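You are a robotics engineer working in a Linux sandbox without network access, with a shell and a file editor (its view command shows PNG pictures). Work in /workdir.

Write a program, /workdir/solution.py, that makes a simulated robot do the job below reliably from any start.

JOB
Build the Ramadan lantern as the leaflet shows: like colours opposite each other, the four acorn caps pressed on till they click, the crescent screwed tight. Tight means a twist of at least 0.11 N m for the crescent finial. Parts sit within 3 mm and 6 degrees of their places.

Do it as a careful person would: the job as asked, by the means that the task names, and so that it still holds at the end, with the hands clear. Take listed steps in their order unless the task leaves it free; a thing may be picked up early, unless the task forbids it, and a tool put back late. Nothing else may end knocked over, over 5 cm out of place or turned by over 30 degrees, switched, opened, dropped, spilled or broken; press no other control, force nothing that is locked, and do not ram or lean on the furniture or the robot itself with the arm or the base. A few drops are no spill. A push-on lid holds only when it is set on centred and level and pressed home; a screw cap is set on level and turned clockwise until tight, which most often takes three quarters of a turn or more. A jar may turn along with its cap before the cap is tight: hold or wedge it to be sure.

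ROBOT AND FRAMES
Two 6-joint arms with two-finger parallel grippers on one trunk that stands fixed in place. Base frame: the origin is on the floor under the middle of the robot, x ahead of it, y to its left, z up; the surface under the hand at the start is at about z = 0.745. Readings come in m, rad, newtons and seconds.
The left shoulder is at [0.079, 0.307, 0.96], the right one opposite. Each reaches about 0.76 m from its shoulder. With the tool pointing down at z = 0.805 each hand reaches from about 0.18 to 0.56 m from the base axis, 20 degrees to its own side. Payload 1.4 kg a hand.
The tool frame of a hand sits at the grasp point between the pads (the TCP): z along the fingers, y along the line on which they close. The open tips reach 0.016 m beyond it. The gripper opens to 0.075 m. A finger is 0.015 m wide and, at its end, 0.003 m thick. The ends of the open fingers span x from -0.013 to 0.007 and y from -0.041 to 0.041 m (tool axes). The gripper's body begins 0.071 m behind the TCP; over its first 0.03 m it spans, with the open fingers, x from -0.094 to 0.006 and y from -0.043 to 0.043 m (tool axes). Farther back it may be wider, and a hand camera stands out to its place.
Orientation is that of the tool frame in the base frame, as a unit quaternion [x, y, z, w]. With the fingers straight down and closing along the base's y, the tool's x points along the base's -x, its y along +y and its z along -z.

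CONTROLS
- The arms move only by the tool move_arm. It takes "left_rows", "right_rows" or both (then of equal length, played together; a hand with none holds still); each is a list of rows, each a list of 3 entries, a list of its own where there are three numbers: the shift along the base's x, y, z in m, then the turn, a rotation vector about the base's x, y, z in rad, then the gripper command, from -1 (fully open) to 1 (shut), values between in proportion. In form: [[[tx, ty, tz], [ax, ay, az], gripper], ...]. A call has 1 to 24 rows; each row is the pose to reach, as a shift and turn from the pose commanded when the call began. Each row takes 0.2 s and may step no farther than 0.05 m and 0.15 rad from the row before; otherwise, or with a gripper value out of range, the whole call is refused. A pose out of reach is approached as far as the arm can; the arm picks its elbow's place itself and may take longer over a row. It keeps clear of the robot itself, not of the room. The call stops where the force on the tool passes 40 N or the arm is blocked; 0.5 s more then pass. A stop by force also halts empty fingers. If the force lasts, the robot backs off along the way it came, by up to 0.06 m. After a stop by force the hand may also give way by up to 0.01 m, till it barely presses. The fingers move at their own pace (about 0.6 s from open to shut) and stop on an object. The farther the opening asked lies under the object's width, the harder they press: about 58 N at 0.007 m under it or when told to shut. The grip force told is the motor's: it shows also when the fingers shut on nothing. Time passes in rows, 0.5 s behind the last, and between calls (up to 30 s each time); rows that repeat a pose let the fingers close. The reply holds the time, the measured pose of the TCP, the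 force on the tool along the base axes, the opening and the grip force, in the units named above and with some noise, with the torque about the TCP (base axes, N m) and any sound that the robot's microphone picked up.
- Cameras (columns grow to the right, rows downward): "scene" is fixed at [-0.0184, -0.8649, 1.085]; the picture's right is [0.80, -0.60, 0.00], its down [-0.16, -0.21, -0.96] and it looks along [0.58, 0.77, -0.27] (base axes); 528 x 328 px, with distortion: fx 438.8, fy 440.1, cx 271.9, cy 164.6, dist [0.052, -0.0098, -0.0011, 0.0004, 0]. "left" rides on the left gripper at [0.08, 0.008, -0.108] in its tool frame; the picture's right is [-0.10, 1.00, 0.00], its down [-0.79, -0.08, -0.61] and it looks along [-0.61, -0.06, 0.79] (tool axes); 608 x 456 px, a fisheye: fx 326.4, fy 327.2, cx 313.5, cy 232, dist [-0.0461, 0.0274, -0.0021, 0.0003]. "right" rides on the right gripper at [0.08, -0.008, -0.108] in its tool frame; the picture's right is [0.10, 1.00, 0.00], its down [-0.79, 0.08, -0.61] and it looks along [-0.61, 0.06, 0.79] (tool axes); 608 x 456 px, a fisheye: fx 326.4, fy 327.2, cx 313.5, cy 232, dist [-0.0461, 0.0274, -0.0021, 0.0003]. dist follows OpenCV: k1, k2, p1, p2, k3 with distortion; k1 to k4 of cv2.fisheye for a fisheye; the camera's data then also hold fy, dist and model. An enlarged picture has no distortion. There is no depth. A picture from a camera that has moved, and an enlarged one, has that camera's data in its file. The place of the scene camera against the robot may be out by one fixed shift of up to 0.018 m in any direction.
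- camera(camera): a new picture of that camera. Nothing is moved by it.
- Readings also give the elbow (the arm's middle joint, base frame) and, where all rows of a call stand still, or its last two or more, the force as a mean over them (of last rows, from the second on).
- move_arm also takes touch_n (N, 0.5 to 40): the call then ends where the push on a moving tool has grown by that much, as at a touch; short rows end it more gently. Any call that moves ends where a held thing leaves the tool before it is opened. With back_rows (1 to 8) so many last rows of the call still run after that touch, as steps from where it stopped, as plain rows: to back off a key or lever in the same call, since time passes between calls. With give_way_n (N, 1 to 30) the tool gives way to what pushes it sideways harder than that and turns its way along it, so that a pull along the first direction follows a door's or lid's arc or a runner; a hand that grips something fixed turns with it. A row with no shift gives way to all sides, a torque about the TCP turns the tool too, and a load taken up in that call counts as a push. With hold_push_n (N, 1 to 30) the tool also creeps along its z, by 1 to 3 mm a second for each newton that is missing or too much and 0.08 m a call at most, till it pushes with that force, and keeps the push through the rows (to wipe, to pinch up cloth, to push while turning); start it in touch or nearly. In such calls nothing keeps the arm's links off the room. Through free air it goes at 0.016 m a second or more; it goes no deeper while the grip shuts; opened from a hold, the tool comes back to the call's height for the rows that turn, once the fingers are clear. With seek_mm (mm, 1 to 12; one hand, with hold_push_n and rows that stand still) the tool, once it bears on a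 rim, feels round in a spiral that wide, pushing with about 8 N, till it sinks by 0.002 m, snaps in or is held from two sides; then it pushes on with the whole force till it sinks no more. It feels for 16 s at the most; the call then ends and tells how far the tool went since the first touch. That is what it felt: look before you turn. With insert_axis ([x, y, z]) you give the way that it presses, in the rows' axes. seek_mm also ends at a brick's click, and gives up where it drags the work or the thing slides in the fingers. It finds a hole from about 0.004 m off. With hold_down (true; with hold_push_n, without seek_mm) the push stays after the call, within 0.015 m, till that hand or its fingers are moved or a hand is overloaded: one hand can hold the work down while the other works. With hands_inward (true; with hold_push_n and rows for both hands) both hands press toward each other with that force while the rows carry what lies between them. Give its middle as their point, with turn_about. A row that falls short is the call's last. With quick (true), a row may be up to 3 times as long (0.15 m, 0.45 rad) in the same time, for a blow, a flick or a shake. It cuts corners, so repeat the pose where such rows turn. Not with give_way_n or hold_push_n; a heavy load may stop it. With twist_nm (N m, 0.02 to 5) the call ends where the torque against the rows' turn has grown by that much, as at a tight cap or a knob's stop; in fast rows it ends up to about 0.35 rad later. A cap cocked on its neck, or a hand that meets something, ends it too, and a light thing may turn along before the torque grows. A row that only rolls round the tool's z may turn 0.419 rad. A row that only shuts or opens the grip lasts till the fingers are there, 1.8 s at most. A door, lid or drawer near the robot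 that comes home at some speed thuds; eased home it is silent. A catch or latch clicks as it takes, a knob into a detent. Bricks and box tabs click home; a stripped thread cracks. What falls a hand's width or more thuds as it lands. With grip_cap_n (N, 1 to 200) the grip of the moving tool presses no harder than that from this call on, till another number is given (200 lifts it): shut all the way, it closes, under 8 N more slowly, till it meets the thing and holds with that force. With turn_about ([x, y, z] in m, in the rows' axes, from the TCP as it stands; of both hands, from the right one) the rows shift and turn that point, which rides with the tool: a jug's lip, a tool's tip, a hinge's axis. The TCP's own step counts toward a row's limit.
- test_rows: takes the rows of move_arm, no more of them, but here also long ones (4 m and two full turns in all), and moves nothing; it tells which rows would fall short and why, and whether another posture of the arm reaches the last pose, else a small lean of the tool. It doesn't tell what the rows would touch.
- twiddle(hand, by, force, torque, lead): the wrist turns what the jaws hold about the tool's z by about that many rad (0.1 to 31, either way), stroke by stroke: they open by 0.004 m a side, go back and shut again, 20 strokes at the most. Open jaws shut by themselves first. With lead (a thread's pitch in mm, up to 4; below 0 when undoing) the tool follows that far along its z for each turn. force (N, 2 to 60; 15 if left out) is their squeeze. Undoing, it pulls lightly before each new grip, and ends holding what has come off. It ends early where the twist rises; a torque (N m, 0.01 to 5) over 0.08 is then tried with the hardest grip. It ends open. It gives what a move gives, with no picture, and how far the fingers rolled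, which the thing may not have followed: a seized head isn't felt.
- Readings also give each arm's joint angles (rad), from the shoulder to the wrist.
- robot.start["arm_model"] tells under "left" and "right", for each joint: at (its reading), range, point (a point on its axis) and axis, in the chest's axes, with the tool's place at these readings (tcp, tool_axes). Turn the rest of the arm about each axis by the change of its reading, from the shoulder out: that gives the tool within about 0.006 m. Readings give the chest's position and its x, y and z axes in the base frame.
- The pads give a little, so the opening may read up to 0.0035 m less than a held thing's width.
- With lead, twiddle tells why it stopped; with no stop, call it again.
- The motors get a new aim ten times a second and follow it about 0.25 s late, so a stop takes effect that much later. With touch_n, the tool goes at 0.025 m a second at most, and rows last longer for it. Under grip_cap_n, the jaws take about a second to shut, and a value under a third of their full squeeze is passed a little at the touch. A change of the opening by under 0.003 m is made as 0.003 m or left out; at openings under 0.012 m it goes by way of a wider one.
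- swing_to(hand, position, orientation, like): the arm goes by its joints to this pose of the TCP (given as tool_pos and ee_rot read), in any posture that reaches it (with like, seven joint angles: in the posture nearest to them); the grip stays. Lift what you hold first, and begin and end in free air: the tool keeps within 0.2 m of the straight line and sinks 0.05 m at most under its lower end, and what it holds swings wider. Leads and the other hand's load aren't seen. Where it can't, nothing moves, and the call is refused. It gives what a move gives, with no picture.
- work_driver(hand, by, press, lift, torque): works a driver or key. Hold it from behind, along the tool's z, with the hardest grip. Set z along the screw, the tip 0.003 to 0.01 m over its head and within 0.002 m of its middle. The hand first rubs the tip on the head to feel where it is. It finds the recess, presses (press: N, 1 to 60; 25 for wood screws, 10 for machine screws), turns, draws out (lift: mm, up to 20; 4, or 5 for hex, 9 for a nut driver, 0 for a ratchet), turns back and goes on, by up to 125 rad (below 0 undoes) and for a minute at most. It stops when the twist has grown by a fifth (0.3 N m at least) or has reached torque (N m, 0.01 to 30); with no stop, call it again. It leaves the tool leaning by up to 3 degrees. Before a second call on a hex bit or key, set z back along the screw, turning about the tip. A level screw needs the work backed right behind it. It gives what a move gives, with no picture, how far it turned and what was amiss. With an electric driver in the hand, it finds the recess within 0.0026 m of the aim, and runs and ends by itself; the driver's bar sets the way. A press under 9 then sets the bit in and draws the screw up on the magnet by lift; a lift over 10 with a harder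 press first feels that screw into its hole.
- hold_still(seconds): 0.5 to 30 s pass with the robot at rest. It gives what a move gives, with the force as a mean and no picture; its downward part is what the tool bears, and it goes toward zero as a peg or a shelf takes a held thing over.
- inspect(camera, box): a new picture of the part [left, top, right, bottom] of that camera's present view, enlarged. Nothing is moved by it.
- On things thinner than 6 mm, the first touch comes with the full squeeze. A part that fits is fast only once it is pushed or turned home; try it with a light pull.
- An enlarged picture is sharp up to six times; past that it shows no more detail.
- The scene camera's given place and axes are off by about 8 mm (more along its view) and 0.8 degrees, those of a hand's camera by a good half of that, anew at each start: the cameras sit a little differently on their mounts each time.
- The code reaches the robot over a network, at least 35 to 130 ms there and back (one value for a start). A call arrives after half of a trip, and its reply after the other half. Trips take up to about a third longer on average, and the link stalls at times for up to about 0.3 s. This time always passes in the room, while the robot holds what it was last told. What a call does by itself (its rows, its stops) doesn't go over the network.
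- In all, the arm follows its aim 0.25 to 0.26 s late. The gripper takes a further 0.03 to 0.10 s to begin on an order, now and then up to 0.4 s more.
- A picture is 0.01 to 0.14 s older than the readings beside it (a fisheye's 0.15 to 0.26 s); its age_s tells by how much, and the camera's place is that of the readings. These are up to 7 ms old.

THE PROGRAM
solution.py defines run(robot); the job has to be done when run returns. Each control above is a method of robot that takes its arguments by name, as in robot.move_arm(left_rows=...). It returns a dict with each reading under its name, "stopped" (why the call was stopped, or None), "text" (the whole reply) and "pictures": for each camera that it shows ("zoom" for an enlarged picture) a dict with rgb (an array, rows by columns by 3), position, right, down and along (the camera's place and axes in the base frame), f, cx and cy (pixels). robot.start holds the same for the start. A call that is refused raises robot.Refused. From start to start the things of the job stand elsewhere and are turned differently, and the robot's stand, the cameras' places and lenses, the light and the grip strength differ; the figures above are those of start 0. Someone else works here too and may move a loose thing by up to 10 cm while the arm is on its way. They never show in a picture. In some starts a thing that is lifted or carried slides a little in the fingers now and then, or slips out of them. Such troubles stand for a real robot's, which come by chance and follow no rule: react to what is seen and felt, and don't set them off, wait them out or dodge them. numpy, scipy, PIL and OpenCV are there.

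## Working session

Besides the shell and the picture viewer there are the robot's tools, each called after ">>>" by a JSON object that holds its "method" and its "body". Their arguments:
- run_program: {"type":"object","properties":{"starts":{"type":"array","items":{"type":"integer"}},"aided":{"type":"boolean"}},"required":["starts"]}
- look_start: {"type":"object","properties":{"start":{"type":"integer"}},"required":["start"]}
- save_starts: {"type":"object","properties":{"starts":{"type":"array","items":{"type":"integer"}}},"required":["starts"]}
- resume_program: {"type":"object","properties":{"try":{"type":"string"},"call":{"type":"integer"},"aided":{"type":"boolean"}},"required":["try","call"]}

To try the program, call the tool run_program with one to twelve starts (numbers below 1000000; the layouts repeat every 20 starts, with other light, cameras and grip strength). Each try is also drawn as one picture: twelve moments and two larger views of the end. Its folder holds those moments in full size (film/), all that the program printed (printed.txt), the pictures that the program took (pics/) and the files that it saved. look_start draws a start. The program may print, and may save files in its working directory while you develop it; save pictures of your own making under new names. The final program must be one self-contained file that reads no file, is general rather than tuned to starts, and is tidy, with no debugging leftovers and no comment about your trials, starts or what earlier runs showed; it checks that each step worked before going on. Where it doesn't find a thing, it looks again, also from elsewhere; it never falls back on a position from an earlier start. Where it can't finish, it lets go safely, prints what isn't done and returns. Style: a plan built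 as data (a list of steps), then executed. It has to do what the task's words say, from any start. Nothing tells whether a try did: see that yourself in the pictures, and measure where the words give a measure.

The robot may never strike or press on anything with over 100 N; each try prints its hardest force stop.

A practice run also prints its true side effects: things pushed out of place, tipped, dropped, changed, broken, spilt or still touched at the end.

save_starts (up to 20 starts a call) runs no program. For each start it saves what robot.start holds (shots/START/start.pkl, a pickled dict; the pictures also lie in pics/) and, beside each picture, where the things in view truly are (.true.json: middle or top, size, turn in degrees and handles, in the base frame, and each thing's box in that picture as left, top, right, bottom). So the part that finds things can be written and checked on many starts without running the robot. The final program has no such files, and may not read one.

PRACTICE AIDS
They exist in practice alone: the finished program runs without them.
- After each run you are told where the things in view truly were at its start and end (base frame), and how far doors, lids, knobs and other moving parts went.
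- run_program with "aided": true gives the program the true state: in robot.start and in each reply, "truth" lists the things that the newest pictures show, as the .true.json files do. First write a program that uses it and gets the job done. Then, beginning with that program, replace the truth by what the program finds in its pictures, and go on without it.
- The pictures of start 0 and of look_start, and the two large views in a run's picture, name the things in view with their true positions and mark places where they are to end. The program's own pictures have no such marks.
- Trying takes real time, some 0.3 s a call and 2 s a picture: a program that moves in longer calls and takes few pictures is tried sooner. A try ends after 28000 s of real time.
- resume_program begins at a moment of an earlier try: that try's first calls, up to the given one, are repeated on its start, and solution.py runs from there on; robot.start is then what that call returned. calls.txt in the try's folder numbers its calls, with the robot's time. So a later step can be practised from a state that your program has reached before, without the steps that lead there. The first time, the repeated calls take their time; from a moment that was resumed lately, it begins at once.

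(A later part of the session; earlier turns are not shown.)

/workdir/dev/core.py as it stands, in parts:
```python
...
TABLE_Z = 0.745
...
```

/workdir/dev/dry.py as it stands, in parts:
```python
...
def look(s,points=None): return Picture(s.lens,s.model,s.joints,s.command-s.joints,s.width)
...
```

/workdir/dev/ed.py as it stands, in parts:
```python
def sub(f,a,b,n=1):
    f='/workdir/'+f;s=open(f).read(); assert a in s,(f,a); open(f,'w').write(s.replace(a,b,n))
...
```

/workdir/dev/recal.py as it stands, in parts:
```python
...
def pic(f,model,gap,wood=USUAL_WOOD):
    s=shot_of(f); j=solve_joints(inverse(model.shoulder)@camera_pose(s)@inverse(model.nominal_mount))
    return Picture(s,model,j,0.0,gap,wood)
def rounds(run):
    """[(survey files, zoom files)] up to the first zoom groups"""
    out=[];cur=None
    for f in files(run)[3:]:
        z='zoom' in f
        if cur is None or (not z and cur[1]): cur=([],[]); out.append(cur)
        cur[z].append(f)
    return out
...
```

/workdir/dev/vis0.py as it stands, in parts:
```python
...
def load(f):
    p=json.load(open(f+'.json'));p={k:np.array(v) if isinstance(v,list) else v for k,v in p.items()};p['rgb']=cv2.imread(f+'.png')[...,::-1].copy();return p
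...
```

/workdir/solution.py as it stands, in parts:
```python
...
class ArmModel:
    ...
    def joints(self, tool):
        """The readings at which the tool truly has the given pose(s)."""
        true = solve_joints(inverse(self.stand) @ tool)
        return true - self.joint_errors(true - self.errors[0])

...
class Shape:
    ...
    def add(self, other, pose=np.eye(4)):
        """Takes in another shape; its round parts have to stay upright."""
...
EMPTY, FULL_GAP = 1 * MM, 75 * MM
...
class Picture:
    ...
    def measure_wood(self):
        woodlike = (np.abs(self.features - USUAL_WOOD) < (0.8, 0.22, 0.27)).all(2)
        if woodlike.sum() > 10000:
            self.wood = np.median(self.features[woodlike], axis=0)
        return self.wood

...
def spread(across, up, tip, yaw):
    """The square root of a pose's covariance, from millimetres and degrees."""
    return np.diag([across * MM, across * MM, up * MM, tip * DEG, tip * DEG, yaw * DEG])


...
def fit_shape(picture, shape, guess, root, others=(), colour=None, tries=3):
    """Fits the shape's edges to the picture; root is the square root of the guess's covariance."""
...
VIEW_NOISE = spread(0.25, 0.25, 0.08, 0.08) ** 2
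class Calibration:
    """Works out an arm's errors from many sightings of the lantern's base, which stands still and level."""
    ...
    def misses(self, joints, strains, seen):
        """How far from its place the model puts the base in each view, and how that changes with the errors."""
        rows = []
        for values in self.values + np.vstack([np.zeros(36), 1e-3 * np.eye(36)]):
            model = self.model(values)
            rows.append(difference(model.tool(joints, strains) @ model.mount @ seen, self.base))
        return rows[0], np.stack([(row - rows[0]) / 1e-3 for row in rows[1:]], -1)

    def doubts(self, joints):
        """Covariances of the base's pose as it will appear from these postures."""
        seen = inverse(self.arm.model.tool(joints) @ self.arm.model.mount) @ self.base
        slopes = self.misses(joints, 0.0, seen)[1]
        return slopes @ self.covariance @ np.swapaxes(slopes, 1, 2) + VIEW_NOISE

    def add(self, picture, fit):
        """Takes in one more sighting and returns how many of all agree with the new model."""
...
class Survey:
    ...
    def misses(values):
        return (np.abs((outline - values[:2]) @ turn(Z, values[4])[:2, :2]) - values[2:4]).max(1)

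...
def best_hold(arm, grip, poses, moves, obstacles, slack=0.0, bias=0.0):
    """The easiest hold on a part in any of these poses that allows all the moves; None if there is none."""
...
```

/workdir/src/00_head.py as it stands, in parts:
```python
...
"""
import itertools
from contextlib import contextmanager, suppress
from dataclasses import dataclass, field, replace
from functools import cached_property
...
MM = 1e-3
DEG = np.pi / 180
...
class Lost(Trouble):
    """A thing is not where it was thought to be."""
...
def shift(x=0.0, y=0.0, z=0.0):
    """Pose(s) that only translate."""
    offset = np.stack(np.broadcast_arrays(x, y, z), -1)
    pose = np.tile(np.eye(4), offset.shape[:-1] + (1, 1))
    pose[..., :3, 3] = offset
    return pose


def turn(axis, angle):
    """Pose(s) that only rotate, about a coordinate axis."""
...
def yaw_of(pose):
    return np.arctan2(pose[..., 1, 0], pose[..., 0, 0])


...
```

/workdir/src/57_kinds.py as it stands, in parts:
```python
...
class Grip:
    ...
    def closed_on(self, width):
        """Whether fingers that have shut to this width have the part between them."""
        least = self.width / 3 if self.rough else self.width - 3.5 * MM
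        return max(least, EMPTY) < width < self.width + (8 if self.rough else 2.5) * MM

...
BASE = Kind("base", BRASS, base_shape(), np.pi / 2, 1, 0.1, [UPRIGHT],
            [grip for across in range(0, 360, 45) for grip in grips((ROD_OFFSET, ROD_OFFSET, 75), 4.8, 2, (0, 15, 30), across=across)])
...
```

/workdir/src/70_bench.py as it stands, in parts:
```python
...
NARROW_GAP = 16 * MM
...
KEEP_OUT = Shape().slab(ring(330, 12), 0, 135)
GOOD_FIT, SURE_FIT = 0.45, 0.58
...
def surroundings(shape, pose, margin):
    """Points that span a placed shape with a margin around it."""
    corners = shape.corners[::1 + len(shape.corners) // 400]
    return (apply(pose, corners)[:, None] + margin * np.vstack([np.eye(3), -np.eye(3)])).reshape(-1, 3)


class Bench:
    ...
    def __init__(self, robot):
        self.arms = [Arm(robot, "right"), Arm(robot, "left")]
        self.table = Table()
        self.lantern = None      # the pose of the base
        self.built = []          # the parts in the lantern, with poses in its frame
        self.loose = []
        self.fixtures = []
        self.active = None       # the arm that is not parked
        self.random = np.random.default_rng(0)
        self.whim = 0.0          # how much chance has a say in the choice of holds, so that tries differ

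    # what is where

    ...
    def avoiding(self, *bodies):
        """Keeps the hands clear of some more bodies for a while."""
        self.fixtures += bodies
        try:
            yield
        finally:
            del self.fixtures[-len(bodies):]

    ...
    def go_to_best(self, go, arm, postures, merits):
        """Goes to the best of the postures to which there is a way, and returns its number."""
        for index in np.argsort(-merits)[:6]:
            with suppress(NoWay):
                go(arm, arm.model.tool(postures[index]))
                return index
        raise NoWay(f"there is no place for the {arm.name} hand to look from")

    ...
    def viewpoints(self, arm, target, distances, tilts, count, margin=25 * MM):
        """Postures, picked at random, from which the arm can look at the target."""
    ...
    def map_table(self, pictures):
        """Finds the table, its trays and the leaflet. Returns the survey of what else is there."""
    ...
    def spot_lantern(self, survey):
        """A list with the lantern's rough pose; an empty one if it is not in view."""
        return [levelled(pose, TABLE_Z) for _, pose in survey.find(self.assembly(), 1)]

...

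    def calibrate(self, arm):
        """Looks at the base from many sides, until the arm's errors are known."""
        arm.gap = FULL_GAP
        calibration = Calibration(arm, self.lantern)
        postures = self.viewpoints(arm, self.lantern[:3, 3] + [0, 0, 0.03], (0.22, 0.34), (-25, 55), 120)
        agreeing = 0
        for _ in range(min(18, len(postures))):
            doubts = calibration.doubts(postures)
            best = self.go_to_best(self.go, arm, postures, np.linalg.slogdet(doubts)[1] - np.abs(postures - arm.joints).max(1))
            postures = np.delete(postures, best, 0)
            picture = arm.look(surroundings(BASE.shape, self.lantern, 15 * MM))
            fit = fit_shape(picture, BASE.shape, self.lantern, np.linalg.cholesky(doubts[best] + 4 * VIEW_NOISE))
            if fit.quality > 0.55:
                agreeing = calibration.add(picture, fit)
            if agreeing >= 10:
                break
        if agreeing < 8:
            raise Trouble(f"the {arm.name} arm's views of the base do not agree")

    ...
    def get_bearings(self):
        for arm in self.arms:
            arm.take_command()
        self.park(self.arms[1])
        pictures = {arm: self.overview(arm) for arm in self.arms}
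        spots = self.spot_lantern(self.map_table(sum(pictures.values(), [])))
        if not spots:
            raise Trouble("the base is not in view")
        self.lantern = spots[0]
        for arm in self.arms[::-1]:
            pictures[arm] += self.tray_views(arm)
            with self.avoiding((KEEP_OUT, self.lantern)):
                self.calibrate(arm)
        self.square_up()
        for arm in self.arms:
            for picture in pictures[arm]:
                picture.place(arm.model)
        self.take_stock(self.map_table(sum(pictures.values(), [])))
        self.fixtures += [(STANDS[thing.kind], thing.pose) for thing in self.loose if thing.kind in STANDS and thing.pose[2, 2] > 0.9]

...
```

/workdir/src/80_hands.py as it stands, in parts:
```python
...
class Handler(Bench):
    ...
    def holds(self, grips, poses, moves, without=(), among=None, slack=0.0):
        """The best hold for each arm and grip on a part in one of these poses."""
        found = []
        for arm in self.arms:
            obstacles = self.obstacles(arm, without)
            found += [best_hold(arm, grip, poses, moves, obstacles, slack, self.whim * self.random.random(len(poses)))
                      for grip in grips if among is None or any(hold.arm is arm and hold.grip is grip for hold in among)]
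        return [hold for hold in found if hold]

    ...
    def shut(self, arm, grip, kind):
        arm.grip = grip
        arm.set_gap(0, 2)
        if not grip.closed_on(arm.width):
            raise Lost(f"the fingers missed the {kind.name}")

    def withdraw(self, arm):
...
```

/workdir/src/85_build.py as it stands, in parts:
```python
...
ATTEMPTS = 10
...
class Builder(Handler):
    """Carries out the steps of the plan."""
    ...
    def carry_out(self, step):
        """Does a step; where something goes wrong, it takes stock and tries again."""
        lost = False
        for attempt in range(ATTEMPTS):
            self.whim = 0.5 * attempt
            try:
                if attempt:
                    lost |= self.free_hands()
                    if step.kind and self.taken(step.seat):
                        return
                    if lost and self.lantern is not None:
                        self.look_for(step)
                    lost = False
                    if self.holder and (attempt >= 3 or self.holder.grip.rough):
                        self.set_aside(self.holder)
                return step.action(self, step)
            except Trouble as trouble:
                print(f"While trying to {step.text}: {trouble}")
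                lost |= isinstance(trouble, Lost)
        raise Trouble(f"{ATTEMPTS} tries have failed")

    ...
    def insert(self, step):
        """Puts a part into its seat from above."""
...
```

```bash
cd /workdir && cat > /tmp/e.py <<'E'
from ed import *
sub('src/00_head.py','import itertools\n','import itertools\nfrom collections import Counter\n')
sub('src/70_bench.py','''so that tries differ
''','''so that tries differ
        self.misses = Counter()  # how often each grip has missed in this step, which makes it dearer
''')
sub('src/70_bench.py','''    def calibrate(self, arm):
''','''    def sight_turn(self, arm):
        """Looks closely how the base is turned, which the wide pictures tell only roughly."""
        arm.gap, place = FULL_GAP, self.lantern[:3, 3]
        postures = self.viewpoints(arm, place + [0, 0, 0.03], (0.26, 0.34), (-25, 55), 12)
        self.go_to_best(self.go, arm, postures, -np.abs(postures - arm.joints).max(1))
        picture = arm.look(surroundings(BASE.shape, self.lantern, 25 * MM))
        guesses = self.lantern @ turn(Z, np.arange(0, 90, 15) * DEG)
        fit = max((fit_shape(picture, BASE.shape, guess, spread(25, 15, 3, 6)) for guess in guesses), key=lambda fit: fit.quality)
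        if fit.quality > SURE_FIT:
            self.lantern = shift(*place) @ turn(Z, yaw_of(fit.pose))

    def calibrate(self, arm):
''')
sub('src/70_bench.py','''        self.lantern = spots[0]
''','''        self.lantern = spots[0]
        with self.avoiding((KEEP_OUT, self.lantern)):
            self.sight_turn(self.arms[1])
''')
sub('src/80_hands.py','''            found += [best_hold(arm, grip, poses, moves, obstacles, slack, self.whim * self.random.random(len(poses)))
''','''            found += [best_hold(arm, grip, poses, moves, obstacles, slack, self.misses[grip] + self.whim * self.random.random(len(poses)))
''')
sub('src/80_hands.py','''        if not grip.closed_on(arm.width):
            raise Lost(f"the fingers missed''','''        if not grip.closed_on(arm.width):
            self.misses[grip] += 1
            raise Lost(f"the fingers missed''')
sub('src/85_build.py','''        lost = False
        for attempt in range(ATTEMPTS):''','''        lost, self.misses = False, Counter()
        for attempt in range(ATTEMPTS):''')
E
PYTHONPATH=dev python3 /tmp/e.py; export OMP_NUM_THREADS=1 OPENBLAS_NUM_THREADS=1; python3 build.py final && diff dev/final_035.py solution.py; awk '{ if (length($0)>m) m=length($0) } END {print m}' solution.py dev/final_035.py; grep -n "def oblique_grips" -A14 src/57_kinds.py
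cat > /tmp/st.py <<'E'
import sys; sys.path.insert(0,'/workdir/dev')
from recal import *
st=pickle.load(open('/workdir/shots/0/start.pkl','rb'))
for run,true in (('036_start82',-65),('035_start55',-84)):
    b=Builder(NS(start=st)); arm=b.arms[1]; wide,zooms=rounds(run)[0]
    P=[pic(f,b.arms['left' in f].model,NARROW_GAP) for f in wide[:-4]]
    [p.measure_wood() for p in P]
    b.lantern=b.spot_lantern(b.map_table(P))[0]; y0=yaw_of(b.lantern)/DEG
    arm.travel=lambda way:None; arm.command_known=True
    arm.look=lambda pts:pic(zooms[0],arm.model,FULL_GAP)
    with b.avoiding((KEEP_OUT,b.lantern)): b.sight_turn(arm)
    C=Calibration(arm,b.lantern); n=0; qs=[]
    for f in zooms[:10]:
        p=pic(f,arm.model,FULL_GAP); p.strain=np.zeros(6)
        fit=fit_shape(p,BASE.shape,b.lantern,np.linalg.cholesky(C.doubts(p.joints[None])[0]+4*VIEW_NOISE)); qs.append(round(fit.quality,2))
        if fit.quality>.55: n=C.add(p,fit)
    print(run,'true',true%90,'survey',round(y0%90),'close',round(yaw_of(b.lantern)/DEG%90),'agreeing',n,qs)
E
(python3 /tmp/st.py > /tmp/a.txt 2>&1 & timeout 400 python3 dev/dry.py 031_start25 031_start30 031_start40 > /tmp/b.txt 2>&1; wait); cat /tmp/a.txt /tmp/b.txt
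```

```text
7a8
> from collections import Counter
1504a1506
>         self.misses = Counter()  # how often each grip has missed in this step, which makes it dearer
1664a1667,1677
>     def sight_turn(self, arm):
>         """Looks closely how the base is turned, which the wide pictures tell only roughly."""
>         arm.gap, place = FULL_GAP, self.lantern[:3, 3]
>         postures = self.viewpoints(arm, place + [0, 0, 0.03], (0.26, 0.34), (-25, 55), 12)
>         self.go_to_best(self.go, arm, postures, -np.abs(postures - arm.joints).max(1))
>         picture = arm.look(surroundings(BASE.shape, self.lantern, 25 * MM))
>         guesses = self.lantern @ turn(Z, np.arange(0, 90, 15) * DEG)
>         fit = max((fit_shape(picture, BASE.shape, guess, spread(25, 15, 3, 6)) for guess in guesses), key=lambda fit: fit.quality)
>         if fit.quality > SURE_FIT:
>             self.lantern = shift(*place) @ turn(Z, yaw_of(fit.pose))
> 
1702a1716,1717
>         with self.avoiding((KEEP_OUT, self.lantern)):
>             self.sight_turn(self.arms[1])
1791c1806
<             found += [best_hold(arm, grip, poses, moves, obstacles, slack, self.whim * self.random.random(len(poses)))
---
>             found += [best_hold(arm, grip, poses, moves, obstacles, slack, self.misses[grip] + self.whim * self.random.random(len(poses)))
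1926a1942
>             self.misses[grip] += 1
2116c2132
<         lost = False
---
>         lost, self.misses = False, Counter()
139
32:def oblique_grips(shape, orientation, contact, angles):
33-    """Rough grips on a small part that lies so, closing at these angles to its axis.
34-
35-    Half of them are set back a little, for a part that lies against something.
36-    """
37-    found = []
38-    headings = {(half + sign * angle) % 360 for half in (0, 180) for sign in (1, -1) for angle in angles}
39-    for heading, setback in itertools.product(sorted(headings), (0, 3)):
40-        frame = shift(*np.array(contact) * MM) @ inverse(orientation) @ turn(Z, heading * DEG) @ shift(setback * MM)
41-        points = apply(inverse(frame), shape.skin)
42-        across = points[np.abs(points[:, X]) < 7 * MM, Y]
43-        for tilt in (-20, 0, 20, 40):
44-            pad = (11 + abs(tilt) / 16) * MM
45-            pose = frame @ shift(y=(across.min() + across.max()) / 2) @ tool_frame(0, tilt * DEG) @ shift(z=-pad)
46-            found.append(Grip(pose, np.ptp(across), pad, 0.6 + setback / 10, rough=True))
036_start82 true 25 survey 45 close 25 agreeing 6 [np.float64(0.73), np.float64(0.71), np.float64(0.71), np.float64(0.74), np.float64(0.73), np.float64(0.78), np.float64(0.77), np.float64(0.4), np.float64(0.72), np.float64(0.75)]
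035_start55 true 6 survey 19 close 2 agreeing 10 [np.float64(0.76), np.float64(0.78), np.float64(0.75), np.float64(0.73), np.float64(0.81), np.float64(0.8), np.float64(0.78), np.float64(0.74), np.float64(0.73), np.float64(0.77)]
Traceback (most recent call last):
  File "/workdir/dev/dry.py", line 37, in <module>
    try: step.action(b,step)
         ~~~~~~~~~~~^^^^^^^^
  File "/workdir/dev/core.py", line 2212, in slide_base
    plan = self.plan_drag()
  File "/workdir/dev/core.py", line 2193, in plan_drag
    takes = self.holds(BASE.grips, pose[None], lifts(0.08))
  File "/workdir/dev/core.py", line 1806, in holds
    found += [best_hold(arm, grip, poses, moves, obstacles, slack, self.misses[grip] + self.whim * self.random.random(len(poses)))
                                                                   ^^^^^^^^^^^
AttributeError: 'Builder' object has no attribute 'misses'
```

>>> {"method": "save_starts", "body": {"starts": [82]}}

```text
shots/82: start.pkl, pics/000_scene.true.json, pics/000_right.true.json, pics/000_left.true.json
```

```bash
cd /workdir && export OMP_NUM_THREADS=1 OPENBLAS_NUM_THREADS=1; sed -i 's/    try: step.action(b,step)/    b.misses=Counter()\n        try: step.action(b,step)/' dev/dry.py; sed -n 30,42p dev/dry.py; sed -i "s#shots/0/start.pkl#shots/82/start.pkl#; s/,('035_start55',-84))/,)/" /tmp/st.py; ls shots/82; (python3 /tmp/st.py > /tmp/a.txt 2>&1 & timeout 400 python3 dev/dry.py 031_start25 031_start30 031_start40 > /tmp/b.txt 2>&1; wait); cat /tmp/a.txt /tmp/b.txt
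```

```text
def lg(*a):
    if V and str(a[0]).startswith(' >'): print(*a)
harness.log=lg
for run in sys.argv[1:]:
    b=load_state(f'/workdir/runs/{run}/state01.pkl',None);B[0]=b;[a.__dict__.update(held=None,grip=None,way_out=None) for a in b.arms];out=[];t00=time.time();NOW[0]=0
    for i,step in list(enumerate(PLAN))[1:]:
        t0=time.time()
        b.misses=Counter()
        try: step.action(b,step)
        except Trouble as e:
            out.append(f'{i}:{e}');pass
            for a in b.arms: a.held=a.way_out=None
            if step.seat is not None and step.action.__name__!='press':
pics
start.pkl
036_start82 true 25 survey 45 close 25 agreeing 6 [np.float64(0.73), np.float64(0.71), np.float64(0.71), np.float64(0.74), np.float64(0.73), np.float64(0.78), np.float64(0.78), np.float64(0.4), np.float64(0.72), np.float64(0.75)]
031_start25 [ 0.378 -0.006] cpu 30 sim 1051 []
031_start30 [0.347 0.016] cpu 34 sim 982 []
031_start40 [ 0.353 -0.032] cpu 34 sim 1015 []
```

```bash
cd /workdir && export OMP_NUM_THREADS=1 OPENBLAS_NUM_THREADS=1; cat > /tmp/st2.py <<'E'
import sys; sys.path.insert(0,'/workdir/dev')
from recal import *
st=pickle.load(open('/workdir/shots/82/start.pkl','rb'))
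R=rounds('036_start82')
for k in map(int,sys.argv[1:]):
    b=Builder(NS(start=st)); arm=b.arms[1]; wide,zooms=R[k]
    b.lantern=shift(.478,.092,TABLE_Z)@turn(Z,25*DEG)
    C=Calibration(arm,b.lantern); o=[]
    for f in zooms[:18]:
        p=pic(f,arm.model,FULL_GAP); p.strain=np.zeros(6)
        fit=fit_shape(p,BASE.shape,b.lantern,np.linalg.cholesky(C.doubts(p.joints[None])[0]+4*VIEW_NOISE))
        o.append(f'{fit.quality:.2f}/{C.add(p,fit) if fit.quality>.55 else "-"}')
    j,s,seen,w=map(np.array,zip(*C.sightings)); m=C.misses(j,s,seen)[0]
    print(k,*o); print('   squares',np.round(((w@m[...,None])**2).sum((1,2)))); print('   mm',np.round(np.linalg.norm(m[:,:3],axis=1)*1e3,1),'|values|',np.round(np.linalg.norm(C.values),1))
E
(python3 /tmp/st2.py 0 1 > /tmp/a.txt 2>&1 & python3 /tmp/st2.py 2 3 > /tmp/b.txt 2>&1; wait); cat /tmp/a.txt /tmp/b.txt
```

```text
0 0.73/1 0.71/2 0.71/3 0.74/4 0.73/5 0.78/6 0.78/6 0.40/- 0.72/7 0.75/6 0.80/9 0.77/9 0.74/10 0.73/11 0.74/12 0.75/13 0.73/14 0.74/16
   squares [ 12.  21.   6.  19.   9.  10. 161.  21.   8.  15.  23.   3.   6.  12.
  29.  17.  18.]
   mm [0.9 1.6 0.6 1.3 1.3 0.9 3.6 1.5 0.9 0.8 1.3 0.3 0.7 0.8 1.5 1.3 1.3] |values| 3.3
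1 0.73/1 0.73/2 0.78/3 0.38/- 0.76/3 0.76/3 0.78/5 0.80/6 0.38/- 0.75/6 0.73/7 0.75/8 0.73/10 0.73/11 0.73/10 0.75/9 0.74/10 0.73/9
   squares [50. 17.  6. 78. 35.  5.  7. 37. 39. 23. 20. 19.  3. 46.  3. 40.]
   mm [2.3 1.2 0.7 2.5 1.7 0.6 0.9 1.9 2.  1.5 1.3 1.2 0.7 1.7 0.6 1.8] |values| 4.3
2 0.80/1 0.78/2 0.78/3 0.78/4 0.74/5 0.70/5 0.81/6 0.77/7 0.78/6 0.79/7 0.80/9 0.79/10 0.76/10 0.77/11 0.41/- 0.74/12 0.42/- 0.40/-
   squares [ 11.   8.   2.   2. 176.   1.  30. 171.   2.  28.   4.  35.  15.  23.
  15.]
   mm [0.7 0.9 0.4 0.4 4.2 0.4 1.6 3.9 0.6 1.4 0.5 1.6 1.2 1.3 1.3] |values| 3.1
3 0.73/1 0.75/2 0.75/3 0.76/4 0.77/5 0.79/6 0.77/7 0.76/8 0.71/9 0.69/9 0.72/11 0.72/12 0.73/13 0.75/13 0.74/14 0.76/16 0.74/16 0.76/16
   squares [ 1.  2.  5.  4.  2. 27. 18. 18.  3. 25.  4.  5.  4. 13.  2.  2. 40. 47.]
   mm [0.2 0.3 0.2 1.  0.4 1.4 1.4 1.3 0.5 1.5 0.7 0.6 0.4 0.9 0.3 0.6 1.7 2. ] |values| 4.1
```

```bash
cd /workdir && cp solution.py dev/final_037.py && python3 -m pyflakes solution.py 2>&1 | head -5
```

```text
python3.13: No module named pyflakes
```

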